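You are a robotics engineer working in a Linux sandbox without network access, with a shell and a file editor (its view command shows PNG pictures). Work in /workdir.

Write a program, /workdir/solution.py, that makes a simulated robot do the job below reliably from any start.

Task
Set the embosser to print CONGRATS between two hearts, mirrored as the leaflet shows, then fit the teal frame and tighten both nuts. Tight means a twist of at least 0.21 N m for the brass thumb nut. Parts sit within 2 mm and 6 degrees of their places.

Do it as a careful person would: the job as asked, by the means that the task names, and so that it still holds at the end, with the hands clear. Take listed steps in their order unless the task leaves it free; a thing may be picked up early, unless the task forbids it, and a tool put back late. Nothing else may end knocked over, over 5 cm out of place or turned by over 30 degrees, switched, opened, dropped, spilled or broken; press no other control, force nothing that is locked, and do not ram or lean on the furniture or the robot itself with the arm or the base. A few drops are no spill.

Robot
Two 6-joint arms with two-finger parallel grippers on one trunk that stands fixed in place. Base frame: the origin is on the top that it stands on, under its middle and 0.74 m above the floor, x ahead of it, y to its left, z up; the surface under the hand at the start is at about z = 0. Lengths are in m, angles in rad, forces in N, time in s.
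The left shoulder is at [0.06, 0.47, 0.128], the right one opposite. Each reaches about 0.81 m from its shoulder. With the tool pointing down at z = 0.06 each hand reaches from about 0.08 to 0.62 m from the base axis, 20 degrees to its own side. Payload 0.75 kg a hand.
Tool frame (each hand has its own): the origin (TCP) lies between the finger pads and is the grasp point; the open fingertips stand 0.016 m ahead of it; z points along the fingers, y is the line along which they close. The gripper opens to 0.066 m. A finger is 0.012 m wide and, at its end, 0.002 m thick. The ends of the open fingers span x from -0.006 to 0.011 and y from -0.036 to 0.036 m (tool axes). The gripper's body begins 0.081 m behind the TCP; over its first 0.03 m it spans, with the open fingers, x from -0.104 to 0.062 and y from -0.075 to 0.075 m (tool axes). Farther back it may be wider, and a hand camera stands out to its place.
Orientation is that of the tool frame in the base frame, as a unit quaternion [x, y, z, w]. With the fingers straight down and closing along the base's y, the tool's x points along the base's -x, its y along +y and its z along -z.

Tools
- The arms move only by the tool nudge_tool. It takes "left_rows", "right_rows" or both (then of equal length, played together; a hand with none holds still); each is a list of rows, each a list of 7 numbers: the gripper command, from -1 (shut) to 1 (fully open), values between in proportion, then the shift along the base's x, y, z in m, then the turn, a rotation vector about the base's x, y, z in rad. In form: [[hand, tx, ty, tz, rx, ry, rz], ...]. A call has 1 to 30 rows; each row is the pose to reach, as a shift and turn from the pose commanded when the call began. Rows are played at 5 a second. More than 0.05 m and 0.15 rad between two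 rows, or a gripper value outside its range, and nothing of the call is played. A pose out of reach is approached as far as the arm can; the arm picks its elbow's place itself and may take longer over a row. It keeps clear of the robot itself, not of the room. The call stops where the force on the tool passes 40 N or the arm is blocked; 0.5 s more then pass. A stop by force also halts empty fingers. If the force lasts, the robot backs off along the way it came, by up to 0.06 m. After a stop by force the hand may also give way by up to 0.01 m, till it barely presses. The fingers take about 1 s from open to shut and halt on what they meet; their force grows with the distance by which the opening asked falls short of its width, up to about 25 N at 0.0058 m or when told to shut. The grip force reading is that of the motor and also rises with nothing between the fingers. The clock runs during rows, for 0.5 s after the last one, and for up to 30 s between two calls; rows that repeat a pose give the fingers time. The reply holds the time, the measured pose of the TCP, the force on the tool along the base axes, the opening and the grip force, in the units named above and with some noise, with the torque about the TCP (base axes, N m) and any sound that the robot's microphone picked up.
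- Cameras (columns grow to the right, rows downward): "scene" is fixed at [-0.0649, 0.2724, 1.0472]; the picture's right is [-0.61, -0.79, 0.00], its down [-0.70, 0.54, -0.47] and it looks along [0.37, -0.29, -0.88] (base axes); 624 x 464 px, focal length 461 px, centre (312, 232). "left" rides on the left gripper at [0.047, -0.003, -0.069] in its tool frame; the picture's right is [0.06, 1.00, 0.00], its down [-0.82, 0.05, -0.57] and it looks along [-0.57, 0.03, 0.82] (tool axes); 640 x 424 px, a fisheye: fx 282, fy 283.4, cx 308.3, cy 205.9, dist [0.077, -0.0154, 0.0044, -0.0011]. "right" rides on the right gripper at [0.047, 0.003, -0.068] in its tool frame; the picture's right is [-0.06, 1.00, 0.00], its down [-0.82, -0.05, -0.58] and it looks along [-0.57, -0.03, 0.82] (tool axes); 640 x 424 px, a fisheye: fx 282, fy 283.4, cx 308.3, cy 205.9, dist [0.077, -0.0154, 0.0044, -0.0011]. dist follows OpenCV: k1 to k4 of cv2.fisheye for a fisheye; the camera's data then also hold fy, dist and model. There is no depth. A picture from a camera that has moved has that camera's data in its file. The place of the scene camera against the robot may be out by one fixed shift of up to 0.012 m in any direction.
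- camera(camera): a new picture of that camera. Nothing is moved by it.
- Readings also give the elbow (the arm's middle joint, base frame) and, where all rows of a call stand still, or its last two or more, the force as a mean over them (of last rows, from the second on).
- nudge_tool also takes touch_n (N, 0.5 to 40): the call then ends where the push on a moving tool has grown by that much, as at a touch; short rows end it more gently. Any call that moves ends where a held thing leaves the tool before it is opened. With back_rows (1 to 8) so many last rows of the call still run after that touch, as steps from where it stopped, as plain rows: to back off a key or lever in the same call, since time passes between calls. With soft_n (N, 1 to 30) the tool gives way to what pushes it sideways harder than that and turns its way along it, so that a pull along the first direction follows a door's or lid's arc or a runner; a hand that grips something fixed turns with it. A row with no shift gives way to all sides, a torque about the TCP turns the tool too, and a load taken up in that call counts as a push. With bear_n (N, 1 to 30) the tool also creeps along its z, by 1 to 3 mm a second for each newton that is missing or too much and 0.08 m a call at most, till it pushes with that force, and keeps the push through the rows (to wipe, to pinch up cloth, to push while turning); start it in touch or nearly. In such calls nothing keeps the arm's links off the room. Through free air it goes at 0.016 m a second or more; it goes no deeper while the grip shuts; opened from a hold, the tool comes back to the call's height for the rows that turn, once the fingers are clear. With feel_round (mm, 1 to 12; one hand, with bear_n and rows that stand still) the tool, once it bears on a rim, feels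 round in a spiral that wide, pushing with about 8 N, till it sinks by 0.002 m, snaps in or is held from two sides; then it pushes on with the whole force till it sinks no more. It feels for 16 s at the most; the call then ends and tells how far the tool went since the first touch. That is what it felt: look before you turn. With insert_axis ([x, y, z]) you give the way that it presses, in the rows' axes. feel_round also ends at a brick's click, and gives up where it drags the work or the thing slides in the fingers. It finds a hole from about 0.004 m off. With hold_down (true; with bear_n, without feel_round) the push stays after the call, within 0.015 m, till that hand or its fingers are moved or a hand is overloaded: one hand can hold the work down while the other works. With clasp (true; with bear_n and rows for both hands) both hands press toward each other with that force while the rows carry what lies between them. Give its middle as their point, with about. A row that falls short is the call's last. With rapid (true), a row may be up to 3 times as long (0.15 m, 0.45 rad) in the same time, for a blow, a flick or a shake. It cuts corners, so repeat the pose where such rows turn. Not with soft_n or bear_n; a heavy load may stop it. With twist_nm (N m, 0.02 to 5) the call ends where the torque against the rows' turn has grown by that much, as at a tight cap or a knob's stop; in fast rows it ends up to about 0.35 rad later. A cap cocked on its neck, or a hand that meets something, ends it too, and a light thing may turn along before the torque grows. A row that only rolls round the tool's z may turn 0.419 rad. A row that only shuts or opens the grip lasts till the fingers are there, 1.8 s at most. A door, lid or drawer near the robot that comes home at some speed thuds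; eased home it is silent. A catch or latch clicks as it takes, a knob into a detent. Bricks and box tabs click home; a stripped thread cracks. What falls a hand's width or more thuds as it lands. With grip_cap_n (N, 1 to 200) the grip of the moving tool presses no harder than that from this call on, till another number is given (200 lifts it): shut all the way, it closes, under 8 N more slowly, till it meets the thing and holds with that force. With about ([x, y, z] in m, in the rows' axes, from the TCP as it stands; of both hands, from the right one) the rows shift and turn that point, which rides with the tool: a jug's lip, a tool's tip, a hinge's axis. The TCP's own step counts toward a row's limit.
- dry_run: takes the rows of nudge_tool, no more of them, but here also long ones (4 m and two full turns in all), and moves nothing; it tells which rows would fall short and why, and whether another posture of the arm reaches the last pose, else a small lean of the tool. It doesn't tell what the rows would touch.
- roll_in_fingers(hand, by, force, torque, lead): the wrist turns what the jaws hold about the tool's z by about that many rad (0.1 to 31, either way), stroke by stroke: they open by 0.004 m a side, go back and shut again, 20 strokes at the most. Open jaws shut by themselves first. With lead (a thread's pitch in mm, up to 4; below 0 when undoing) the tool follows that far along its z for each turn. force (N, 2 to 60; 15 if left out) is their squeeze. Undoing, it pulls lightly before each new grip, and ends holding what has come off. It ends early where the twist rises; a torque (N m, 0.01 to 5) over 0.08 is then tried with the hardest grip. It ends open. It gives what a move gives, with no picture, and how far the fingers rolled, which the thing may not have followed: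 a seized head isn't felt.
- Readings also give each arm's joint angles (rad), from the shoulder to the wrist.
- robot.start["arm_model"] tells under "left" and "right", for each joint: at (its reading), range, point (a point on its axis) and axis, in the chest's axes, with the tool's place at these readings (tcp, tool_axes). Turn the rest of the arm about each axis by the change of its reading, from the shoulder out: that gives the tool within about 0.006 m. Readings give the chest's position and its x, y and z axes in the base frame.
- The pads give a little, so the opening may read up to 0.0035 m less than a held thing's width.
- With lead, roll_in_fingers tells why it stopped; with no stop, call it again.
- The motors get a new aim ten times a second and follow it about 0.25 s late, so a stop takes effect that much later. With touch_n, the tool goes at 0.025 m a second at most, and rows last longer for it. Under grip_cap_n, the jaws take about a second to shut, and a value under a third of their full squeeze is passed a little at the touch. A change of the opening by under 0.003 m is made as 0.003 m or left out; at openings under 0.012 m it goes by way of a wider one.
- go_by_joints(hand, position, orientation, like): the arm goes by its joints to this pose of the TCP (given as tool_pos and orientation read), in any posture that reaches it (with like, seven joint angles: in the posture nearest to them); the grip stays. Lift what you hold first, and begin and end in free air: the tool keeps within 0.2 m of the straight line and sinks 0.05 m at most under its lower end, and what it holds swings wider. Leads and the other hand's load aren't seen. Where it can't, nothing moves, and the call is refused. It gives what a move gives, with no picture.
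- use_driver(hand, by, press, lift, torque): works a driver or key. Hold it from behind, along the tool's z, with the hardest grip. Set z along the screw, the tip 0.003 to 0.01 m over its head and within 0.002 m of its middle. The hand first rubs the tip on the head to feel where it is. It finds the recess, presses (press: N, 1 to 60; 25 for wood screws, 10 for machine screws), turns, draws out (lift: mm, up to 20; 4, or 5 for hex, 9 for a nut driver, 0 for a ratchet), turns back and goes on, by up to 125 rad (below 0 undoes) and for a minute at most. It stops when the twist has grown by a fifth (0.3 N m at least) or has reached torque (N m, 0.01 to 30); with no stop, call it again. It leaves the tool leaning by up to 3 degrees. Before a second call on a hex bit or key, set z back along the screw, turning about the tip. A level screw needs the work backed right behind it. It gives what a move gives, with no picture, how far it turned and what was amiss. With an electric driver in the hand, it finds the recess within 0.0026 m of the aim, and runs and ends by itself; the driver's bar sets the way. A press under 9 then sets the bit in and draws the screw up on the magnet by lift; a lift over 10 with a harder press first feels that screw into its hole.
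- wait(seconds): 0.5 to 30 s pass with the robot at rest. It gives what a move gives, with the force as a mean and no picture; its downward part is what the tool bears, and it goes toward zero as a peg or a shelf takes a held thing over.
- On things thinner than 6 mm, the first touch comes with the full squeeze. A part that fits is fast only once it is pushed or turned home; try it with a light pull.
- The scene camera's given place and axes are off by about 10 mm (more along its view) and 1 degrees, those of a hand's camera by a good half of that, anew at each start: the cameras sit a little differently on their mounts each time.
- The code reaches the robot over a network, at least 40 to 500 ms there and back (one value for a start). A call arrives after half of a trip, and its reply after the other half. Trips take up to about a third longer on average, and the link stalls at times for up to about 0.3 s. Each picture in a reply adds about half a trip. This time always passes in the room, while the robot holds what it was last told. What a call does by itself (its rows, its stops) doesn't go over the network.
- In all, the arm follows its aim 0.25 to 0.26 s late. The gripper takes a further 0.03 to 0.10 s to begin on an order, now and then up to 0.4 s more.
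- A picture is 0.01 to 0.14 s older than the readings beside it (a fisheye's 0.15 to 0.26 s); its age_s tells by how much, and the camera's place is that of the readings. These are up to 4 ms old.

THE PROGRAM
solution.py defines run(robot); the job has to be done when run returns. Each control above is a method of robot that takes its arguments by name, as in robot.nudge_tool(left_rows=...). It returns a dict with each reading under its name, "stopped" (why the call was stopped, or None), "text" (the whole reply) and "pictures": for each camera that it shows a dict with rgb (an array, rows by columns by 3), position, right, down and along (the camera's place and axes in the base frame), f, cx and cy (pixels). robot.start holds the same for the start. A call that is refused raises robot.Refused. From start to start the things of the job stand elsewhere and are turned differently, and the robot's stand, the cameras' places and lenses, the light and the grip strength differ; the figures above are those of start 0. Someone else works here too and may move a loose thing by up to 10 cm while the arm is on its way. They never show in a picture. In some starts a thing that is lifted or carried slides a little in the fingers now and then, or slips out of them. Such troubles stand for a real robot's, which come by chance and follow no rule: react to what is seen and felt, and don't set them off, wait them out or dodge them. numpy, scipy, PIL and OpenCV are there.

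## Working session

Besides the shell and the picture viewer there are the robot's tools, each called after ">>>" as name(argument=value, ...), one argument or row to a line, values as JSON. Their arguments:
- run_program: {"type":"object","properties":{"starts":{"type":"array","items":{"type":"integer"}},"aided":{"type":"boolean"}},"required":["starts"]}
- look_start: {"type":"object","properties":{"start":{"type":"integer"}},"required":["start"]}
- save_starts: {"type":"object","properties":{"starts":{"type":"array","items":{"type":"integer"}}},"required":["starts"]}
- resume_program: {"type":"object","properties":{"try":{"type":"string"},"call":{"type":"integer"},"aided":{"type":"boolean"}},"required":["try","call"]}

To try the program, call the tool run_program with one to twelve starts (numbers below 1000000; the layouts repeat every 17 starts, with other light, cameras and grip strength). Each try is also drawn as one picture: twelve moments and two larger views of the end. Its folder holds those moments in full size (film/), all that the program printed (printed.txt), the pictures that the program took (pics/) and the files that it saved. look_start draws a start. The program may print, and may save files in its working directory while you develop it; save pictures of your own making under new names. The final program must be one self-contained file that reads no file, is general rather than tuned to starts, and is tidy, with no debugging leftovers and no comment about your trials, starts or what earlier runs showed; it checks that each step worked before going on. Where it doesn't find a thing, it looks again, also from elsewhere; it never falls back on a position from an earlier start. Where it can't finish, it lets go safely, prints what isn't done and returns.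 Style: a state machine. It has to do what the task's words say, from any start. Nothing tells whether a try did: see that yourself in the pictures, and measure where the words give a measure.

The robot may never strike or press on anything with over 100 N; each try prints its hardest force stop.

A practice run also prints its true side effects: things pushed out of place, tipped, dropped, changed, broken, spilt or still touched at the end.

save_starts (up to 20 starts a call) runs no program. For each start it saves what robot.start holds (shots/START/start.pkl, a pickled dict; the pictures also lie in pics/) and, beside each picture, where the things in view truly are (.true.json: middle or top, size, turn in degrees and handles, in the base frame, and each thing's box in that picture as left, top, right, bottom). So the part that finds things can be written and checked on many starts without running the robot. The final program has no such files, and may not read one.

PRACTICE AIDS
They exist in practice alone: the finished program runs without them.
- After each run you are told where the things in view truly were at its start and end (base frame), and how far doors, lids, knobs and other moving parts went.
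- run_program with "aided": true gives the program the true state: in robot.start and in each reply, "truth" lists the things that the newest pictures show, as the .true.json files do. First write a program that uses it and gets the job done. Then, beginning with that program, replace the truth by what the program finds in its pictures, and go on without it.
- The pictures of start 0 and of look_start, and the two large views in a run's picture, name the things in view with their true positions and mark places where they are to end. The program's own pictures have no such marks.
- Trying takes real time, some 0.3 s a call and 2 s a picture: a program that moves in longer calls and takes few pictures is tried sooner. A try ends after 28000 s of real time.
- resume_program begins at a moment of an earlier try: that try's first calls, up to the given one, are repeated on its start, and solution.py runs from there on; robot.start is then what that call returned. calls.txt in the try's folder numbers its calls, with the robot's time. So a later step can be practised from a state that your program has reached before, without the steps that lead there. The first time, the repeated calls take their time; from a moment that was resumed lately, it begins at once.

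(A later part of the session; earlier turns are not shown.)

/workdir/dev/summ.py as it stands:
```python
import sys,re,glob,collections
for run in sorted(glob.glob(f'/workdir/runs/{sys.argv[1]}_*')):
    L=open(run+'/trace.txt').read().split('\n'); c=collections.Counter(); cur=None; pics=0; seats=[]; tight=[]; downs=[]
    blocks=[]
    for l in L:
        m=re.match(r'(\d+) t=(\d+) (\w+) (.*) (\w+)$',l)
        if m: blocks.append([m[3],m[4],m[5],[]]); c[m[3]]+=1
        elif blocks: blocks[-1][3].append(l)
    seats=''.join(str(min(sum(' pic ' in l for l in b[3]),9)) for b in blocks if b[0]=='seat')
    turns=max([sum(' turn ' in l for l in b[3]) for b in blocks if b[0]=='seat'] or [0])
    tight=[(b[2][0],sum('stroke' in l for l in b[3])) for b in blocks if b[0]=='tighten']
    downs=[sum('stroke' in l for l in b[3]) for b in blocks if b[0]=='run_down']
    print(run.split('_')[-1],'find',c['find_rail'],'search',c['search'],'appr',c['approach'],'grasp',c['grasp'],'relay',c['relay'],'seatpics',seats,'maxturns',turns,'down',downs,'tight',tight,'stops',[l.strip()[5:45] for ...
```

>>> run_program(
  starts=[114,115,116,117,118,119,120,121,122,123,124,125],
)

```text
start 114: the program ran to its end; ended at 1245 s after 571 calls; force stops 0; side effects: none; picture: runs/041_start114/film.png
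truly, at the start (base frame, m): embosser rail middle [0.364, -0.134, 0.021], turned -88.0 degrees; heart tile middle [0.26, -0.012, 0.013], turned 3.0 degrees; letter c tile middle [0.175, -0.258, 0.013], turned 53.0 degrees; letter o tile middle [0.555, -0.422, 0.013], turned 34.0 degrees; letter n tile middle [0.374, 0.08, 0.013], turned 173.0 degrees; letter g tile middle [0.189, -0.122, 0.013], turned 48.0 degrees; letter r tile middle [0.266, -0.43, 0.013], turned 4.0 degrees; letter a tile middle [0.269, -0.334, 0.013], turned -88.0 degrees; letter s tile middle [0.271, 0.053, 0.013], turned -75.0 degrees; heart tile middle [0.134, -0.084, 0.013], turned 167.0 degrees; clamp frame middle [0.443, -0.145, 0.005], turned -90.0 degrees; brass thumb nut middle [0.441, 0.108, 0.009], turned 105.0 degrees; brass thumb nut middle [0.336, -0.405, 0.009], turned -100.0 degrees; letter e tile middle [0.238, -0.265, 0.013], turned -86.0 degrees; letter p tile middle [0.393, -0.35, 0.013], turned -97.0 degrees; brass bush middle [0.367, 0.234, 0.027], turned -90.0 degrees
truly, at the end (base frame, m): embosser rail middle [0.366, -0.138, 0.021], turned -91.0 degrees; heart tile middle [0.365, -0.232, 0.027], turned -91.0 degrees; letter c tile middle [0.365, -0.211, 0.027], turned -91.0 degrees; letter o tile middle [0.366, -0.19, 0.027], turned 89.0 degrees; letter n tile middle [0.366, -0.169, 0.027], turned 89.0 degrees; letter g tile middle [0.366, -0.148, 0.027], turned -91.0 degrees; letter r tile middle [0.366, -0.127, 0.027], turned -90.0 degrees; letter a tile middle [0.367, -0.106, 0.027], turned -91.0 degrees; letter t tile middle [0.367, -0.085, 0.027], turned -91.0 degrees; letter s tile middle [0.367, -0.064, 0.027], turned -90.0 degrees; heart tile middle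 [0.367, -0.043, 0.027], turned -91.0 degrees; clamp frame middle [0.366, -0.137, 0.025], turned -91.0 degrees; brass thumb nut middle [0.368, 0.005, 0.039], turned -18.0 degrees; brass thumb nut middle [0.365, -0.281, 0.039], turned 77.0 degrees; steel thumb nut middle [0.283, 0.335, 0.009], turned 90.0 degrees; hand wheel middle [0.453, 0.475, 0.014], turned 90.0 degrees
truly, parts that move: pink fudge box inner wall turns from 90 (shut) to 0 (open) degrees: -0 at the start, -0 to -0 on the way, -0 at the end; pink fudge box wall top turns from 90 (shut) to 0 (open) degrees: -0 at the start, -0 to -0 on the way, -0 at the end; pink fudge box left front ear turns from 90 (shut) to 0 (open) degrees: -0 at the start, -0 to -0 on the way, -0 at the end
the right nut holds a twist of 0.28 N m
the left nut holds a twist of 0.28 N m
the job is done
errors [array([-0.6,  0.2, -0.6,  0.4,  1.6, -5.3]), array([ 1.3,  0. , -0.2, -2.5, -1.2,  2. ])] clock 1244.8

start 115: the program ran to its end; ended at 1658 s after 665 calls; force stops 0; side effects: none; picture: runs/041_start115/film.png
truly, at the start (base frame, m): embosser rail middle [0.323, -0.154, 0.021], turned -92.0 degrees; heart tile middle [0.323, 0.053, 0.013], turned -108.0 degrees; letter c tile middle [0.025, -0.094, 0.013], turned 75.0 degrees; letter o tile middle [0.361, -0.503, 0.013], turned 84.0 degrees; letter n tile middle [0.244, 0.07, 0.013], turned -114.0 degrees; letter g tile middle [0.202, -0.225, 0.013], turned 70.0 degrees; letter r tile middle [0.2, -0.447, 0.013], turned -161.0 degrees; letter a tile middle [0.385, -0.439, 0.013], turned -107.0 degrees; letter t tile middle [0.25, -0.216, 0.013], turned 76.0 degrees; letter s tile middle [0.233, -0.073, 0.013], turned 91.0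 degrees; heart tile middle [0.161, -0.158, 0.013], turned 40.0 degrees; clamp frame middle [0.393, -0.145, 0.005], turned -90.0 degrees; brass thumb nut middle [0.464, 0.12, 0.009], turned 7.0 degrees; brass thumb nut middle [0.411, -0.361, 0.009], turned 76.0 degrees; paper crimper leaflet middle [0.539, 0.475, 0.133], turned -90.0 degrees; hand wheel middle [0.403, 0.475, 0.014], turned 90.0 degrees
truly, at the end (base frame, m): embosser rail middle [0.317, -0.155, 0.021], turned -92.0 degrees; heart tile middle [0.321, -0.06, 0.027], turned -92.0 degrees; letter c tile middle [0.315, -0.228, 0.027], turned -92.0 degrees; letter o tile middle [0.315, -0.207, 0.027], turned 88.0 degrees; letter n tile middle [0.316, -0.186, 0.027], turned 88.0 degrees; letter g tile middle [0.317, -0.165, 0.027], turned -92.0 degrees; letter r tile middle [0.318, -0.144, 0.027], turned -92.0 degrees; letter a tile middle [0.318, -0.123, 0.027], turned -92.0 degrees; letter t tile middle [0.319, -0.102, 0.027], turned -92.0 degrees; letter s tile middle [0.32, -0.081, 0.027], turned 88.0 degrees; heart tile middle [0.314, -0.249, 0.027], turned -92.0 degrees; clamp frame middle [0.318, -0.154, 0.025], turned 88.0 degrees; brass thumb nut middle [0.323, -0.012, 0.039], turned -115.0 degrees; brass thumb nut middle [0.312, -0.298, 0.039], turned -108.0 degrees; drive roller middle [0.379, 0.296, 0.068], turned -90.0 degrees; letter p tile middle [0.343, -0.35, 0.013], turned -97.0 degrees
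truly, parts that move: pink fudge box inner wall turns from 90 (shut) to 0 (open) degrees: -0 at the start, -0 to -0 on the way, -0 at the end
the right nut holds a twist of 0.28 N m
the left nut holds a twist of 0.24 N m
the job is done
errors [array([ 3. ,  0.5, -0.2, -6.6, -1.1,  0.2]), array([ 0.9,  1.1, -1.5, -3.1,  2.4,  1.9])] clock 1658.1

start 116: the program ran to its end; ended at 1609 s after 658 calls; force stops 0; side effects: none; picture: runs/041_start116/film.png
truly, at the start (base frame, m): embosser rail middle [0.295, -0.152, 0.021], turned -90.0 degrees; heart tile middle [0.161, -0.185, 0.013], turned -8.0 degrees; letter c tile middle [0.229, -0.344, 0.013], turned 136.0 degrees; letter o tile middle [0.217, -0.181, 0.013], turned 24.0 degrees; letter n tile middle [0.187, 0.06, 0.013], turned 120.0 degrees; letter g tile middle [0.424, 0.093, 0.013], turned 23.0 degrees; letter r tile middle [0.189, -0.131, 0.013], turned -25.0 degrees; letter a tile middle [0.22, -0.035, 0.013], turned -98.0 degrees; letter t tile middle [0.162, -0.36, 0.013], turned 125.0 degrees; letter s tile middle [0.146, -0.012, 0.013], turned 141.0 degrees; heart tile middle [0.388, 0.138, 0.013], turned -110.0 degrees; clamp frame middle [0.398, -0.163, 0.005], turned -88.0 degrees; brass thumb nut middle [0.287, 0.092, 0.009], turned 128.0 degrees; brass thumb nut middle [0.395, -0.398, 0.009], turned -142.0 degrees; spacer sleeve middle [0.379, 0.234, 0.066], turned -90.0 degrees; brass bush middle [0.317, 0.234, 0.027], turned -90.0 degrees
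truly, at the end (base frame, m): embosser rail middle [0.291, -0.152, 0.021], turned -90.0 degrees; heart tile middle [0.291, -0.246, 0.027], turned -90.0 degrees; letter c tile middle [0.291, -0.226, 0.027], turned -90.0 degrees; letter o tile middle [0.291, -0.205, 0.027], turned -90.0 degrees; letter n tile middle [0.291, -0.184, 0.027], turned 90.0 degrees; letter g tile middle [0.292, -0.162, 0.027], turned -90.0 degrees; letter r tile middle [0.292, -0.141, 0.027], turned -90.0 degrees; letter a tile middle [0.292, -0.12, 0.027], turned -90.0 degrees; letter t tile middle [0.291, -0.1, 0.027], turned -90.0 degrees; letter s tile middle [0.291, -0.079, 0.027], turned 90.0 degrees; heart tile middle [0.291, -0.058, 0.027], turned -90.0 degrees; clamp frame middle [0.291, -0.151, 0.025], turned -90.0 degrees; brass thumb nut middle [0.292, -0.009, 0.039], turned 125.0 degrees; brass thumb nut middle [0.291, -0.295, 0.039], turned 34.0 degrees; hand wheel middle [0.403, 0.475, 0.014], turned 90.0 degrees; drive roller middle [0.379, 0.296, 0.068], turned -90.0 degrees
truly, parts that move: pink fudge box inner wall turns from 90 (shut) to 0 (open) degrees: -0 at the start, -0 to -0 on the way, -0 at the end
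the right nut holds a twist of 0.28 N m
the left nut holds a twist of 0.28 N m
the job is done
errors [array([-1.2, -0.3,  0.1,  4.3,  0. , -0.4]), array([ 0.3, -0.5,  1. , -2. ,  0.6,  2.6])] clock 1609.3

start 117: the program ran to its end; ended at 1565 s after 622 calls; force stops 0; side effects: none; picture: runs/041_start117/film.png
truly, at the start (base frame, m): embosser rail middle [0.301, -0.255, 0.021], turned -85.0 degrees; heart tile middle [0.257, 0.139, 0.013], turned -81.0 degrees; letter c tile middle [0.256, 0.019, 0.013], turned 59.0 degrees; letter o tile middle [0.191, -0.317, 0.013], turned 135.0 degrees; letter n tile middle [0.106, -0.187, 0.013], turned -40.0 degrees; letter g tile middle [0.082, -0.312, 0.013], turned 160.0 degrees; letter r tile middle [0.189, -0.221, 0.013], turned 7.0 degrees; letter a tile middle [0.316, -0.526, 0.013], turned 85.0 degrees; letter t tile middle [0.253, -0.526, 0.013], turned -31.0 degrees; letter s tile middle [0.159, -0.159, 0.013], turned 10.0 degrees; heart tile middle [0.208, -0.074, 0.013], turned 141.0 degrees; clamp frame middle [0.399, -0.279, 0.005], turned -90.0 degrees; brass thumb nut middle [0.346, 0.04, 0.009], turned 71.0 degrees; brass thumb nut middle [0.469, -0.502, 0.009], turned -147.0 degrees; spacer sleeve middle [0.379, 0.134, 0.066], turned -90.0 degrees; brass bush middle [0.317, 0.134, 0.027], turned -90.0 degrees
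truly, at the end (base frame, m): embosser rail middle [0.3, -0.256, 0.021], turned -85.0 degrees; heart tile middle [0.291, -0.162, 0.027], turned -85.0 degrees; letter c tile middle [0.306, -0.329, 0.027], turned -85.0 degrees; letter o tile middle [0.304, -0.308, 0.027], turned -85.0 degrees; letter n tile middle [0.302, -0.287, 0.027], turned -85.0 degrees; letter g tile middle [0.3, -0.266, 0.027], turned -85.0 degrees; letter r tile middle [0.299, -0.246, 0.027], turned -85.0 degrees; letter a tile middle [0.297, -0.225, 0.027], turned -85.0 degrees; letter t tile middle [0.295, -0.204, 0.027], turned -85.0 degrees; letter s tile middle [0.293, -0.183, 0.027], turned -85.0 degrees; heart tile middle [0.308, -0.35, 0.027], turned -85.0 degrees; clamp frame middle [0.299, -0.255, 0.025], turned -85.0 degrees; brass thumb nut middle [0.287, -0.114, 0.039], turned 42.0 degrees; brass thumb nut middle [0.312, -0.398, 0.039], turned 33.0 degrees; letter p tile middle [0.343, -0.45, 0.013], turned -97.0 degrees; hand wheel middle [0.403, 0.375, 0.014], turned 90.0 degrees
the right nut holds a twist of 0.28 N m
the left nut holds a twist of 0.28 N m
the job is done
errors [array([ 1.8,  0. , -0.1, -3.7, -0.8,  1.8]), array([-2.2, -0.8,  0.6,  4.2,  1.7,  4.9])] clock 1564.4

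start 118: the program ran to its end; ended at 1492 s after 712 calls; force stops 0; side effects: none; picture: runs/041_start118/film.png
truly, at the start (base frame, m): embosser rail middle [0.403, -0.158, 0.021], turned -89.0 degrees; heart tile middle [0.232, -0.081, 0.013], turned -135.0 degrees; letter c tile middle [0.33, -0.128, 0.013], turned 48.0 degrees; letter o tile middle [0.367, -0.447, 0.013], turned -110.0 degrees; letter n tile middle [0.533, 0.11, 0.013], turned -153.0 degrees; letter g tile middle [0.453, 0.151, 0.013], turned -66.0 degrees; letter r tile middle [0.569, -0.435, 0.013], turned -160.0 degrees; letter a tile middle [0.295, -0.312, 0.013], turned 111.0 degrees; letter t tile middle [0.229, -0.432, 0.013], turned 170.0 degrees; letter s tile middle [0.337, 0.118, 0.013], turned -165.0 degrees; heart tile middle [0.296, -0.184, 0.013], turned 30.0 degrees; clamp frame middle [0.49, -0.159, 0.005], turned -83.0 degrees; brass thumb nut middle [0.427, 0.036, 0.009], turned 89.0 degrees; brass thumb nut middle [0.463, -0.422, 0.009], turned -171.0 degrees; letter p tile middle [0.443, -0.35, 0.013], turned -97.0 degrees; letter e tile middle [0.288, -0.265, 0.013], turned -86.0 degrees
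truly, at the end (base frame, m): embosser rail middle [0.385, -0.163, 0.021], turned -84.0 degrees; heart tile middle [0.376, -0.069, 0.027], turned -84.0 degrees; letter c tile middle [0.392, -0.236, 0.027], turned -84.0 degrees; letter o tile middle [0.39, -0.215, 0.027], turned -84.0 degrees; letter n tile middle [0.388, -0.194, 0.027], turned 96.0 degrees; letter g tile middle [0.386, -0.173, 0.027], turned -84.0 degrees; letter r tile middle [0.384, -0.153, 0.027], turned -84.0 degrees; letter a tile middle [0.382, -0.132, 0.027], turned -84.0 degrees; letter t tile middle [0.379, -0.111, 0.027], turned -84.0 degrees; letter s tile middle [0.378, -0.09, 0.027], turned 96.0 degrees; heart tile middle [0.394, -0.256, 0.027], turned -84.0 degrees; clamp frame middle [0.385, -0.162, 0.025], turned -84.0 degrees; brass thumb nut middle [0.37, -0.021, 0.039], turned 56.0 degrees; brass thumb nut middle [0.4, -0.305, 0.039], turned -19.0 degrees; steel thumb nut middle [0.333, 0.335, 0.009], turned 90.0 degrees; letter p tile middle [0.443, -0.35, 0.013], turned -97.0 degrees
truly, parts that move: pink fudge box inner wall turns from 90 (shut) to 0 (open) degrees: -0 at the start, -0 to -0 on the way, -0 at the end; pink fudge box wall top turns from 90 (shut) to 0 (open) degrees: -0 at the start, -0 to -0 on the way, -0 at the end; pink fudge box left front ear turns from 90 (shut) to 0 (open) degrees: -0 at the start, -0 to -0 on the way, -0 at the end
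the right nut holds a twist of 0.28 N m
the left nut holds a twist of 0.28 N m
the job is done
errors [array([ 0.1,  0. ,  0.3, -4. ,  1.6, -2. ]), array([ 1.4,  0.4, -1.3, -0.1, -2.8,  1.7])] clock 1492.2

start 119: the program ran to its end; ended at 1652 s after 628 calls; force stops 0; side effects: none; picture: runs/041_start119/film.png
truly, at the start (base frame, m): embosser rail middle [0.312, -0.127, 0.021], turned -89.0 degrees; heart tile middle [0.224, -0.059, 0.013], turned 88.0 degrees; letter c tile middle [0.252, 0.169, 0.013], turned -141.0 degrees; letter o tile middle [0.213, -0.189, 0.013], turned -85.0 degrees; letter n tile middle [0.226, 0.067, 0.013], turned 113.0 degrees; letter g tile middle [0.25, 0.225, 0.013], turned -159.0 degrees; letter r tile middle [0.17, -0.336, 0.013], turned -38.0 degrees; letter a tile middle [0.094, -0.205, 0.013], turned -20.0 degrees; letter t tile middle [0.166, -0.389, 0.013], turned -26.0 degrees; letter s tile middle [0.145, -0.136, 0.013], turned -135.0 degrees; heart tile middle [0.103, 0.011, 0.013], turned -133.0 degrees; clamp frame middle [0.4, -0.142, 0.005], turned -88.0 degrees; brass thumb nut middle [0.292, 0.106, 0.009], turned -1.0 degrees; brass thumb nut middle [0.277, -0.343, 0.009], turned -9.0 degrees; paper crimper leaflet middle [0.539, 0.475, 0.133], turned -90.0 degrees; hand wheel middle [0.403, 0.475, 0.014], turned 90.0 degrees
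truly, at the end (base frame, m): embosser rail middle [0.31, -0.127, 0.021], turned -90.0 degrees; heart tile middle [0.31, -0.222, 0.027], turned -90.0 degrees; letter c tile middle [0.31, -0.201, 0.027], turned -90.0 degrees; letter o tile middle [0.31, -0.18, 0.027], turned -90.0 degrees; letter n tile middle [0.31, -0.158, 0.027], turned 90.0 degrees; letter g tile middle [0.31, -0.137, 0.027], turned -90.0 degrees; letter r tile middle [0.31, -0.117, 0.027], turned -89.0 degrees; letter a tile middle [0.31, -0.096, 0.027], turned -91.0 degrees; letter t tile middle [0.309, -0.074, 0.027], turned -90.0 degrees; letter s tile middle [0.309, -0.054, 0.027], turned 90.0 degrees; heart tile middle [0.309, -0.033, 0.027], turned -90.0 degrees; clamp frame middle [0.31, -0.127, 0.025], turned -90.0 degrees; brass thumb nut middle [0.309, 0.016, 0.039], turned -63.0 degrees; brass thumb nut middle [0.311, -0.27, 0.039], turned 168.0 degrees; hand wheel middle [0.403, 0.475, 0.014], turned 90.0 degrees; drive roller middle [0.379, 0.296, 0.068], turned -90.0 degrees
truly, parts that move: pink fudge box inner wall turns from 90 (shut) to 0 (open) degrees: -0 at the start, -0 to -0 on the way, -0 at the end
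the right nut holds a twist of 0.28 N m
the left nut holds a twist of 0.28 N m
the job is done
errors [array([ 1.1,  0.1, -0.3, -2.2,  1.3, -2.7]), array([-0.6, -0.1, -0. ,  0.6,  3. ,  1.2])] clock 1651.6

start 120: the program ran to its end; ended at 1239 s after 582 calls; force stops 0; side effects: none; picture: runs/041_start120/film.png
truly, at the start (base frame, m): embosser rail middle [0.301, -0.098, 0.021], turned -95.0 degrees; heart tile middle [0.181, 0.106, 0.013], turned 96.0 degrees; letter c tile middle [0.134, -0.292, 0.013], turned 25.0 degrees; letter o tile middle [0.195, -0.187, 0.013], turned -36.0 degrees; letter n tile middle [0.202, -0.02, 0.013], turned -112.0 degrees; letter g tile middle [0.16, 0.062, 0.013], turned -6.0 degrees; letter r tile middle [0.431, -0.468, 0.013], turned 11.0 degrees; letter a tile middle [0.161, -0.139, 0.013], turned -134.0 degrees; letter t tile middle [0.377, -0.477, 0.013], turned 66.0 degrees; letter s tile middle [0.174, -0.093, 0.013], turned -167.0 degrees; heart tile middle [0.27, 0.139, 0.013], turned 31.0 degrees; clamp frame middle [0.387, -0.123, 0.005], turned -88.0 degrees; brass thumb nut middle [0.398, 0.092, 0.009], turned 82.0 degrees; brass thumb nut middle [0.405, -0.379, 0.009], turned -153.0 degrees; paper crimper leaflet middle [0.539, 0.475, 0.133], turned -90.0 degrees; hand wheel middle [0.403, 0.475, 0.014], turned 90.0 degrees
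truly, at the end (base frame, m): embosser rail middle [0.298, -0.097, 0.021], turned -95.0 degrees; heart tile middle [0.289, -0.192, 0.027], turned -95.0 degrees; letter c tile middle [0.291, -0.171, 0.027], turned -95.0 degrees; letter o tile middle [0.293, -0.149, 0.027], turned -95.0 degrees; letter n tile middle [0.295, -0.129, 0.027], turned 85.0 degrees; letter g tile middle [0.296, -0.108, 0.027], turned -95.0 degrees; letter r tile middle [0.298, -0.087, 0.027], turned -95.0 degrees; letter a tile middle [0.301, -0.066, 0.027], turned -95.0 degrees; letter t tile middle [0.302, -0.045, 0.027], turned -95.0 degrees; letter s tile middle [0.304, -0.025, 0.027], turned 85.0 degrees; heart tile middle [0.307, -0.004, 0.027], turned -95.0 degrees; clamp frame middle [0.298, -0.097, 0.025], turned -96.0 degrees; brass thumb nut middle [0.311, 0.045, 0.039], turned 15.0 degrees; brass thumb nut middle [0.285, -0.24, 0.039], turned -4.0 degrees; hand wheel middle [0.403, 0.475, 0.014], turned 90.0 degrees; bearing plate middle [0.193, 0.475, 0.005], turned -90.0 degrees
truly, parts that move: pink fudge box inner wall turns from 90 (shut) to 0 (open) degrees: -0 at the start, -0 to -0 on the way, -0 at the end
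the right nut holds a twist of 0.28 N m
the left nut holds a twist of 0.28 N m
the job is done
errors [array([ 0.1,  0.1,  0.1, -1.1, -0.6, -0.9]), array([-1. , -0.6,  0.6,  3.2, -1.3, -0.2])] clock 1239.0

start 121: the program ran to its end; ended at 254 s after 108 calls; force stops 0; side effects: none; picture: runs/041_start121/film.png
truly, at the start (base frame, m): embosser rail middle [0.401, -0.161, 0.021], turned -99.0 degrees; heart tile middle [0.242, 0.044, 0.013], turned 11.0 degrees; letter c tile middle [0.239, -0.204, 0.013], turned 9.0 degrees; letter o tile middle [0.504, -0.404, 0.013], turned -119.0 degrees; letter n tile middle [0.56, 0.083, 0.013], turned -43.0 degrees; letter g tile middle [0.217, -0.058, 0.013], turned 122.0 degrees; letter r tile middle [0.414, -0.444, 0.013], turned -101.0 degrees; letter a tile middle [0.306, -0.225, 0.013], turned -9.0 degrees; letter t tile middle [0.38, -0.38, 0.013], turned -116.0 degrees; letter s tile middle [0.463, 0.087, 0.013], turned 12.0 degrees; heart tile middle [0.331, -0.462, 0.013], turned 114.0 degrees; clamp frame middle [0.493, -0.195, 0.005], turned -90.0 degrees; brass thumb nut middle [0.505, 0.053, 0.009], turned -86.0 degrees; brass thumb nut middle [0.516, -0.475, 0.009], turned 28.0 degrees; letter p tile middle [0.443, -0.4, 0.013], turned -97.0 degrees; brass bush middle [0.417, 0.184, 0.027], turned -90.0 degrees
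truly, at the end (base frame, m): embosser rail middle [0.401, -0.161, 0.021], turned -99.0 degrees; heart tile middle [0.242, 0.044, 0.013], turned 11.0 degrees; letter c tile middle [0.389, -0.234, 0.027], turned -99.0 degrees; letter o tile middle [0.392, -0.212, 0.027], turned -99.0 degrees; letter n tile middle [0.56, 0.083, 0.013], turned -43.0 degrees; letter g tile middle [0.217, -0.058, 0.013], turned 122.0 degrees; letter r tile middle [0.414, -0.444, 0.013], turned -101.0 degrees; letter a tile middle [0.306, -0.225, 0.013], turned -9.0 degrees; letter t tile middle [0.38, -0.38, 0.013], turned -116.0 degrees; letter s tile middle [0.463, 0.087, 0.013], turned 12.0 degrees; heart tile middle [0.386, -0.254, 0.027], turned -99.0 degrees; clamp frame middle [0.493, -0.195, 0.005], turned -90.0 degrees; brass thumb nut middle [0.505, 0.053, 0.009], turned -86.0 degrees; brass thumb nut middle [0.516, -0.475, 0.009], turned 28.0 degrees; letter e tile middle [0.288, -0.315, 0.013], turned -86.0 degrees; letter p tile middle [0.443, -0.4, 0.013], turned -97.0 degrees
truly, parts that move: pink fudge box inner wall turns from 90 (shut) to 0 (open) degrees: -0 at the start, -0 to -0 on the way, -0 at the end
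the part for tile 4 (N) cannot be gripped where it seems to be
the part for tile 4 (N) cannot be gripped where it seems to be
the part for tile 4 (N) cannot be gripped where it seems to be
the part for tile 4 (N) cannot be gripped where it seems to be
not done: tile 4 (N)
not done: tile 5 (G)
not done: tile 6 (R)
not done: tile 7 (A)
not done: tile 8 (T)
not done: tile 9 (S)
not done: tile 10 (heart)
not done: the frame
not done: the right nut
not done: the left nut
tile 4 (N) could not be fitted
errors [array([ 0.5,  0.1, -0.6,  2.1, -2.5, -0.6]), array([-1.4, -0.6,  0.5,  0.4,  1.4, -1.6])] clock 253.5

start 122: the program ran to its end; ended at 1617 s after 762 calls; force stops 0; side effects: none; picture: runs/041_start122/film.png
truly, at the start (base frame, m): embosser rail middle [0.401, -0.125, 0.021], turned -90.0 degrees; heart tile middle [0.32, -0.114, 0.013], turned 168.0 degrees; letter c tile middle [0.381, -0.322, 0.013], turned -175.0 degrees; letter o tile middle [0.306, -0.169, 0.013], turned 26.0 degrees; letter n tile middle [0.377, 0.1, 0.013], turned 95.0 degrees; letter g tile middle [0.345, 0.147, 0.013], turned -51.0 degrees; letter r tile middle [0.298, -0.39, 0.013], turned -135.0 degrees; letter a tile middle [0.196, -0.346, 0.013], turned 24.0 degrees; letter t tile middle [0.555, -0.428, 0.013], turned -40.0 degrees; letter s tile middle [0.195, 0.007, 0.013], turned -178.0 degrees; heart tile middle [0.213, -0.269, 0.013], turned -89.0 degrees; clamp frame middle [0.5, -0.161, 0.005], turned -93.0 degrees; brass thumb nut middle [0.5, 0.039, 0.009], turned 137.0 degrees; brass thumb nut middle [0.613, -0.379, 0.009], turned 78.0 degrees; letter e tile middle [0.288, -0.265, 0.013], turned -86.0 degrees; letter p tile middle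 [0.443, -0.35, 0.013], turned -97.0 degrees
truly, at the end (base frame, m): embosser rail middle [0.399, -0.124, 0.021], turned -90.0 degrees; heart tile middle [0.399, -0.219, 0.027], turned -90.0 degrees; letter c tile middle [0.399, -0.198, 0.027], turned -90.0 degrees; letter o tile middle [0.399, -0.177, 0.027], turned -90.0 degrees; letter n tile middle [0.399, -0.156, 0.027], turned -90.0 degrees; letter g tile middle [0.399, -0.135, 0.027], turned -90.0 degrees; letter r tile middle [0.399, -0.114, 0.027], turned -90.0 degrees; letter a tile middle [0.399, -0.093, 0.027], turned -90.0 degrees; letter t tile middle [0.399, -0.072, 0.027], turned -90.0 degrees; letter s tile middle [0.399, -0.051, 0.027], turned -89.0 degrees; heart tile middle [0.398, -0.03, 0.027], turned -89.0 degrees; clamp frame middle [0.399, -0.125, 0.025], turned -90.0 degrees; brass thumb nut middle [0.398, 0.019, 0.039], turned -19.0 degrees; brass thumb nut middle [0.4, -0.267, 0.039], turned -169.0 degrees; steel thumb nut middle [0.333, 0.335, 0.009], turned 90.0 degrees; brass bush middle [0.417, 0.296, 0.027], turned -90.0 degrees
truly, parts that move: pink fudge box inner wall turns from 90 (shut) to 0 (open) degrees: -0 at the start, -0 to -0 on the way, -0 at the end; pink fudge box wall top turns from 90 (shut) to 0 (open) degrees: -0 at the start, -0 to -0 on the way, -0 at the end
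the right nut holds a twist of 0.28 N m
the left nut holds a twist of 0.28 N m
the job is done
errors [array([ 1.7, -0. , -0.1, -3.8, -1.5, -2.9]), array([ 0.4,  0.2, -0.5, -1.4,  0.4, -1.8])] clock 1616.9

start 123: the program ran to its end; ended at 1419 s after 633 calls; force stops 0; side effects: none; picture: runs/041_start123/film.png
truly, at the start (base frame, m): embosser rail middle [0.306, -0.111, 0.021], turned -90.0 degrees; heart tile middle [0.17, -0.013, 0.013], turned -70.0 degrees; letter c tile middle [0.346, -0.506, 0.013], turned -105.0 degrees; letter o tile middle [0.116, -0.335, 0.013], turned 176.0 degrees; letter n tile middle [0.225, -0.216, 0.013], turned -37.0 degrees; letter g tile middle [0.425, 0.165, 0.013], turned 170.0 degrees; letter r tile middle [0.13, -0.266, 0.013], turned -7.0 degrees; letter a tile middle [0.215, -0.166, 0.013], turned 62.0 degrees; letter t tile middle [0.231, -0.328, 0.013], turned 167.0 degrees; letter s tile middle [0.169, -0.069, 0.013], turned -146.0 degrees; heart tile middle [0.306, 0.117, 0.013], turned -130.0 degrees; clamp frame middle [0.393, -0.145, 0.005], turned -90.0 degrees; brass thumb nut middle [0.376, 0.089, 0.009], turned 16.0 degrees; brass thumb nut middle [0.285, -0.368, 0.009], turned 85.0 degrees; letter p tile middle [0.343, -0.35, 0.013], turned -97.0 degrees; spacer sleeve middle [0.379, 0.234, 0.066], turned -90.0 degrees
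truly, at the end (base frame, m): embosser rail middle [0.303, -0.109, 0.021], turned -90.0 degrees; heart tile middle [0.303, -0.204, 0.027], turned -90.0 degrees; letter c tile middle [0.303, -0.183, 0.027], turned -89.0 degrees; letter o tile middle [0.303, -0.161, 0.027], turned 91.0 degrees; letter n tile middle [0.303, -0.141, 0.027], turned -89.0 degrees; letter g tile middle [0.303, -0.119, 0.027], turned -90.0 degrees; letter r tile middle [0.303, -0.098, 0.027], turned -90.0 degrees; letter a tile middle [0.303, -0.077, 0.027], turned -89.0 degrees; letter t tile middle [0.302, -0.056, 0.027], turned -89.0 degrees; letter s tile middle [0.302, -0.036, 0.027], turned 90.0 degrees; heart tile middle [0.302, -0.014, 0.027], turned -89.0 degrees; clamp frame middle [0.303, -0.108, 0.025], turned -90.0 degrees; brass thumb nut middle [0.301, 0.034, 0.039], turned -50.0 degrees; brass thumb nut middle [0.304, -0.252, 0.039], turned -101.0 degrees; letter p tile middle [0.343, -0.35, 0.013], turned -97.0 degrees; paper crimper leaflet middle [0.539, 0.475, 0.133], turned -90.0 degrees
truly, parts that move: pink fudge box inner wall turns from 90 (shut) to 0 (open) degrees: -0 at the start, -0 to -0 on the way, -0 at the end
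the right nut holds a twist of 0.28 N m
the left nut holds a twist of 0.28 N m
the job is done
errors [array([ 0.5,  0. , -0.2, -0.9,  0. , -1.5]), array([-1.6, -0.6,  0.5,  3.5,  0.9, -1.2])] clock 1418.6

start 124: the program ran to its end; ended at 1279 s after 572 calls; force stops 0; side effects: none; picture: runs/041_start124/film.png
truly, at the start (base frame, m): embosser rail middle [0.344, -0.213, 0.021], turned 92.0 degrees; heart tile middle [0.138, -0.164, 0.013], turned -142.0 degrees; letter c tile middle [0.303, -0.426, 0.013], turned 82.0 degrees; letter o tile middle [0.25, -0.557, 0.013], turned -41.0 degrees; letter n tile middle [0.253, -0.168, 0.013], turned -50.0 degrees; letter g tile middle [0.226, 0.041, 0.013], turned -110.0 degrees; letter r tile middle [0.198, -0.265, 0.013], turned -140.0 degrees; letter a tile middle [0.277, -0.09, 0.013], turned 146.0 degrees; letter t tile middle [0.319, -0.503, 0.013], turned -87.0 degrees; letter s tile middle [0.153, -0.106, 0.013], turned 108.0 degrees; heart tile middle [0.34, -0.002, 0.013], turned 93.0 degrees; clamp frame middle [0.455, -0.178, 0.005], turned -91.0 degrees; brass thumb nut middle [0.491, 0.113, 0.009], turned -20.0 degrees; brass thumb nut middle [0.467, -0.392, 0.009], turned 103.0 degrees; idle roller middle [0.429, 0.604, 0.061], turned -90.0 degrees; hand wheel middle [0.453, 0.425, 0.014], turned 90.0 degrees
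truly, at the end (base frame, m): embosser rail middle [0.341, -0.213, 0.021], turned 91.0 degrees; heart tile middle [0.34, -0.119, 0.027], turned -89.0 degrees; letter c tile middle [0.343, -0.286, 0.027], turned -89.0 degrees; letter o tile middle [0.342, -0.265, 0.027], turned -89.0 degrees; letter n tile middle [0.342, -0.245, 0.027], turned -89.0 degrees; letter g tile middle [0.341, -0.223, 0.027], turned -89.0 degrees; letter r tile middle [0.341, -0.203, 0.027], turned -89.0 degrees; letter a tile middle [0.341, -0.181, 0.027], turned -89.0 degrees; letter t tile middle [0.341, -0.16, 0.027], turned -89.0 degrees; letter s tile middle [0.34, -0.14, 0.027], turned 91.0 degrees; heart tile middle [0.343, -0.307, 0.027], turned -89.0 degrees; clamp frame middle [0.341, -0.213, 0.025], turned -89.0 degrees; brass thumb nut middle [0.339, -0.07, 0.039], turned -173.0 degrees; brass thumb nut middle [0.344, -0.356, 0.039], turned -52.0 degrees; bearing plate middle [0.243, 0.425, 0.005], turned -90.0 degrees; steel thumb nut middle [0.283, 0.565, 0.009], turned 90.0 degrees
truly, parts that move: pink fudge box inner wall turns from 90 (shut) to 0 (open) degrees: -0 at the start, -0 to -0 on the way, -0 at the end; pink fudge box wall top turns from 90 (shut) to 0 (open) degrees: -0 at the start, -0 to -0 on the way, -0 at the end
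the right nut holds a twist of 0.28 N m
the left nut holds a twist of 0.28 N m
the job is done
errors [array([ 0.8,  0.2, -0.2, -2.7, -0.2,  3.5]), array([-0.5,  0.2, -0.8,  1.8,  0.8,  1.3])] clock 1278.8

start 125: the program ran to its end; ended at 586 s after 304 calls; force stops 7, the hardest at 57 N; side effects: crimper leaflet was pushed out of place; picture: runs/041_start125/film.png
truly, at the start (base frame, m): embosser rail middle [0.411, -0.162, 0.021], turned -91.0 degrees; heart tile middle [0.176, 0.048, 0.013], turned 179.0 degrees; letter c tile middle [0.236, -0.315, 0.013], turned -162.0 degrees; letter o tile middle [0.5, -0.471, 0.013], turned 80.0 degrees; letter n tile middle [0.25, -0.123, 0.013], turned 101.0 degrees; letter g tile middle [0.335, 0.041, 0.013], turned 54.0 degrees; letter r tile middle [0.34, -0.142, 0.013], turned -88.0 degrees; letter a tile middle [0.289, -0.221, 0.013], turned -175.0 degrees; letter t tile middle [0.615, -0.417, 0.013], turned -29.0 degrees; letter s tile middle [0.157, -0.17, 0.013], turned 103.0 degrees; heart tile middle [0.297, -0.098, 0.013], turned -21.0 degrees; clamp frame middle [0.49, -0.124, 0.005], turned -88.0 degrees; brass thumb nut middle [0.388, 0.123, 0.009], turned 123.0 degrees; brass thumb nut middle [0.4, -0.49, 0.009], turned 60.0 degrees; letter e tile middle [0.288, -0.265, 0.013], turned -86.0 degrees; letter p tile middle [0.443, -0.35, 0.013], turned -97.0 degrees
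truly, at the end (base frame, m): embosser rail middle [0.365, -0.165, 0.021], turned -76.0 degrees; heart tile middle [0.176, 0.048, 0.013], turned 179.0 degrees; letter c tile middle [0.383, -0.237, 0.027], turned -76.0 degrees; letter o tile middle [0.378, -0.216, 0.027], turned 104.0 degrees; letter n tile middle [0.373, -0.196, 0.027], turned 104.0 degrees; letter g tile middle [0.368, -0.176, 0.027], turned -76.0 degrees; letter r tile middle [0.362, -0.156, 0.027], turned -76.0 degrees; letter a tile middle [0.357, -0.135, 0.027], turned -76.0 degrees; letter t tile middle [0.614, -0.42, 0.013], turned -32.0 degrees; letter s tile middle [0.157, -0.17, 0.013], turned 103.0 degrees; heart tile middle [0.389, -0.257, 0.027], turned -76.0 degrees; clamp frame middle [0.402, -0.093, 0.005], turned -77.0 degrees; brass thumb nut middle [0.388, 0.123, 0.009], turned 123.0 degrees; brass thumb nut middle [0.4, -0.49, 0.009], turned 60.0 degrees; bearing plate middle [0.293, 0.475, 0.005], turned -90.0 degrees; steel thumb nut middle [0.333, 0.335, 0.009], turned 90.0 degrees
truly, parts that move: pink fudge box inner wall turns from 90 (shut) to 0 (open) degrees: -0 at the start, -0 to -0 on the way, -0 at the end; pink fudge box wall top turns from 90 (shut) to 0 (open) degrees: -0 at the start, -0 to -0 on the way, -0 at the end; pink fudge box left front ear turns from 90 (shut) to 0 (open) degrees: -0 at the start, -0 to -0 on the way, -0 at the end
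APPROACH: stopped in row 17 (right hand): the force on the tool passed its limit at 44 N (the readings are from after the stop); the commanded pose is now the measured one
APPROACH: stopped in row 5 (right hand): the force on the tool passed its limit at 50 N (the readings are from after the stop); the commanded pose is now the measured one
APPROACH: stopped in row 5 (right hand): the force on the tool passed its limit at 45 N (the readings are from after the stop); the commanded pose is now the measured one
APPROACH: stopped in row 16 (right hand): the force on the tool passed its limit at 42 N (the readings are from after the stop); the commanded pose is now the measured one
APPROACH: stopped in row 7 (right hand): the force on the tool passed its limit at 55 N (the readings are from after the stop); the commanded pose is now the measured one
APPROACH: stopped in row 7 (right hand): the force on the tool passed its limit at 57 N (the readings are from after the stop); the commanded pose is now the measured one
APPROACH: stopped in row 13 (right hand): the force on the tool passed its limit at 48 N (the readings are from after the stop); the commanded pose is now the measured one
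RELAY: something is in the way
RELAY: something is in the way
RELAY: something is in the way
RELAY: something is in the way
RELAY: the right arm fell short
RECOVER: the right arm fell short
RELAY: the right arm fell short
RELAY: the right arm cannot reach
RELAY: the right arm cannot reach
RELAY: something is in the way
RECOVER: the right arm fell short
RELAY: something is in the way
RECOVER: the right arm fell short
RELAY: something is in the way
RECOVER: the right arm fell short
RELAY: something is in the way
RECOVER: the right arm fell short
RELAY: the right arm fell short
not done: tile 8 (T)
not done: tile 9 (S)
not done: tile 10 (heart)
not done: the frame
not done: the right nut
not done: the left nut
too many moves were stopped
errors [array([-1.4, -0.2, -0.2,  3.2, -0.2, -1.4]), array([ 0.7, -0.3,  0.1, -1.6, -1.6, -1.7])] clock 586.0
```

```bash
cd /workdir; python3 dev/summ.py 041 | cut -c1-250; grep -n "tile 8" -m1 runs/041_start125/trace.txt; awk '/tile 8/{f=1} f' runs/041_start125/trace.txt | head -70 | cut -c1-210
```

```text
start114 find 1 search 0 appr 14 grasp 14 relay 1 seatpics 1111111111323 maxturns 12 down [14, 15] tight [('r', 8), ('l', 8)] stops []
start115 find 1 search 1 appr 18 grasp 16 relay 3 seatpics 1111111211233 maxturns 10 down [14, 14] tight [('r', 8), ('l', 13)] stops []
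start116 find 1 search 0 appr 16 grasp 16 relay 3 seatpics 1121121231823 maxturns 18 down [14, 14] tight [('r', 8), ('l', 8)] stops []
start117 find 1 search 0 appr 17 grasp 17 relay 4 seatpics 11111111112123 maxturns 10 down [20, 15] tight [('r', 8), ('r', 8)] stops []
start118 find 1 search 2 appr 16 grasp 16 relay 3 seatpics 1111121112226 maxturns 16 down [14, 16] tight [('r', 8), ('r', 8)] stops []
start119 find 1 search 2 appr 20 grasp 18 relay 5 seatpics 1121121111332 maxturns 10 down [13, 14] tight [('r', 8), ('l', 8)] stops []
start120 find 1 search 0 appr 13 grasp 13 relay 0 seatpics 1111111212622 maxturns 12 down [14, 14] tight [('r', 8), ('l', 8)] stops []
start121 find 1 search 3 appr 3 grasp 3 relay 0 seatpics 111 maxturns 8 down [] tight [] stops []
start122 find 1 search 1 appr 16 grasp 15 relay 2 seatpics 1212212154229 maxturns 41 down [14, 15] tight [('r', 8), ('l', 8)] stops []
start123 find 1 search 1 appr 17 grasp 16 relay 3 seatpics 1122111121222 maxturns 11 down [14, 15] tight [('r', 8), ('l', 8)] stops []
start124 find 1 search 0 appr 13 grasp 13 relay 0 seatpics 1111112111233 maxturns 10 down [14, 15] tight [('r', 8), ('r', 8)] stops []
start125 find 1 search 2 appr 16 grasp 8 relay 13 seatpics 1122111 maxturns 7 down [] tight [] stops ['stopped in row 17 (right hand): the forc', 'stopped in row 5 (right hand): the force', 'stopped in row 5 (right hand): the force', 'stopped in row 
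170:184 t=385 approach tile 8 (T) right
184 t=385 approach tile 8 (T) right
   STOP stopped in row 17 (right hand): the force on the tool passed its limit at 44 N (the readings are fro
186 t=391 recover tile 8 (T) right
   pic 188 right  parts EPS♥nTn
188 t=392 choose tile 8 (T) right
   grip right [ 618.4 -418.6    0. ] direct True cost 3.6 open 0.038 q [0.12, 0.85, 0.92, -0.06, 1.38, -2.5] cpu 0.1
188 t=392 approach tile 8 (T) right
   STOP stopped in row 5 (right hand): the force on the tool passed its limit at 50 N (the readings are from
190 t=395 recover tile 8 (T) right
   pic 192 right  parts EPS♥nTn
192 t=396 choose tile 8 (T) right
   grip right [ 618.4 -418.6    0. ] direct False cost 12.2 open 0.038 q [0.12, 0.87, 0.88, -0.06, 1.4, -0.93] cpu 0.2
192 t=396 approach tile 8 (T) right
   STOP stopped in row 5 (right hand): the force on the tool passed its limit at 45 N (the readings are from
194 t=399 recover tile 8 (T) right
   pic 196 right  parts EPS♥nTn
196 t=400 choose tile 8 (T) right
   grip right [ 618.4 -418.6    0. ] direct False cost 12.3 open 0.038 q [0.11, 0.85, 0.91, -0.06, 1.39, 2.2] cpu 0.2
196 t=400 approach tile 8 (T) right
   STOP stopped in row 16 (right hand): the force on the tool passed its limit at 42 N (the readings are fro
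198 t=405 recover tile 8 (T) right
   pic 200 right rail:25/30! parts E[P]S♥nn
200 t=407 choose tile 8 (T) right
200 t=407 search tile 8 (T) right
   pic 202 right  parts EPS♥nn[T]
202 t=411 choose tile 8 (T) right
   grip right [ 617.2 -418.1    0. ] direct True cost 15.1 open 0.038 q [0.11, 0.86, 0.89, -0.06, 1.4, 0.65] cpu 0.2
202 t=411 approach tile 8 (T) right
   STOP stopped in row 7 (right hand): the force on the tool passed its limit at 55 N (the readings are from
204 t=414 recover tile 8 (T) right
   pic 206 right  parts EPS♥nn[T]
206 t=416 choose tile 8 (T) right
   grip right [ 617.4 -418.2    0. ] direct False cost 15.3 open 0.038 q [0.21, 0.63, 1.38, -0.4, 0.87, 0.93] cpu 0.6
206 t=416 approach tile 8 (T) right
   STOP stopped in row 7 (right hand): the force on the tool passed its limit at 57 N (the readings are from
208 t=420 recover tile 8 (T) right
   pic 210 right  parts EPS♥nn[T]
210 t=420 choose tile 8 (T) right
   grip right [ 617.4 -418.1    0. ] direct False cost 15.4 open 0.038 q [-0.02, 0.69, 1.27, 0.36, 1.04, 1.89] cpu 0.5
210 t=420 approach tile 8 (T) right
   STOP stopped in row 13 (right hand): the force on the tool passed its limit at 48 N (the readings are fro
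212 t=426 recover tile 8 (T) right
   pic 214 right  parts E[P]S♥nn[T]
214 t=427 choose tile 8 (T) right
   grip right [ 617.9 -418.5    0. ] direct False cost 15.6 open 0.038 q [-0.01, 0.7, 1.24, 0.35, 1.05, -1.24] cpu 0.5
214 t=427 approach tile 8 (T) right
   pic 217 right rail:13/13! frame:38/40 parts EPS♥nn[T]
217 t=435 grasp tile 8 (T) right
   opening 0.0165
223 t=446 choose tile 8 (T) right
223 t=446 relay tile 8 (T) right
   pic 225 right rail:5/89! frame:9/120! T:53/64 parts EPS♥nn held [-0.1 -3.3  0.  18.3 -5.5  2.6]
   STOP something is in the way
226 t=456 recover tile 8 (T) right
   pic 229 right rail:11/83! frame:8/100! T:57/63 parts EPS♥nn held [-0.  -3.3 -0.1 22.7 -7.4  2.8]
229 t=460 choose tile 8 (T) right
229 t=460 relay tile 8 (T) right
   pic 231 right rail:10/89! frame:16/120! T:55/63 parts EPS♥nn held [ 0.  -3.2 -0.  24.  -8.5  3.5]
   STOP something is in the way
232 t=466 recover tile 8 (T) right
   pic 235 right rail:8/84! frame:8/98! T:57/64 parts EPS♥nn held [ 0.1 -3.1 -0.2 29.5 -9.2  2.4]
235 t=470 choose tile 8 (T) right
235 t=470 relay tile 8 (T) right
   pic 237 right rail:12/89! frame:11/122! T:54/64 parts EPS♥nn held [ 0.1 -3.1 -0.2 33.6 -9.8  2.5]
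   STOP something is in the way
238 t=476 recover tile 8 (T) right
   pic 241 right rail:10/84! frame:5/100! T:53/64 parts EPS♥nn held [ 0.1 -3.  -0.3 37.4 -9.6  1.7]
241 t=480 choose tile 8 (T) right
241 t=480 relay tile 8 (T) right
   pic 243 right rail:10/88! frame:9/114! T:49/64 parts EPS♥nn held [ 0.1 -3.  -0.2 40.3 -8.9  1.5]
```

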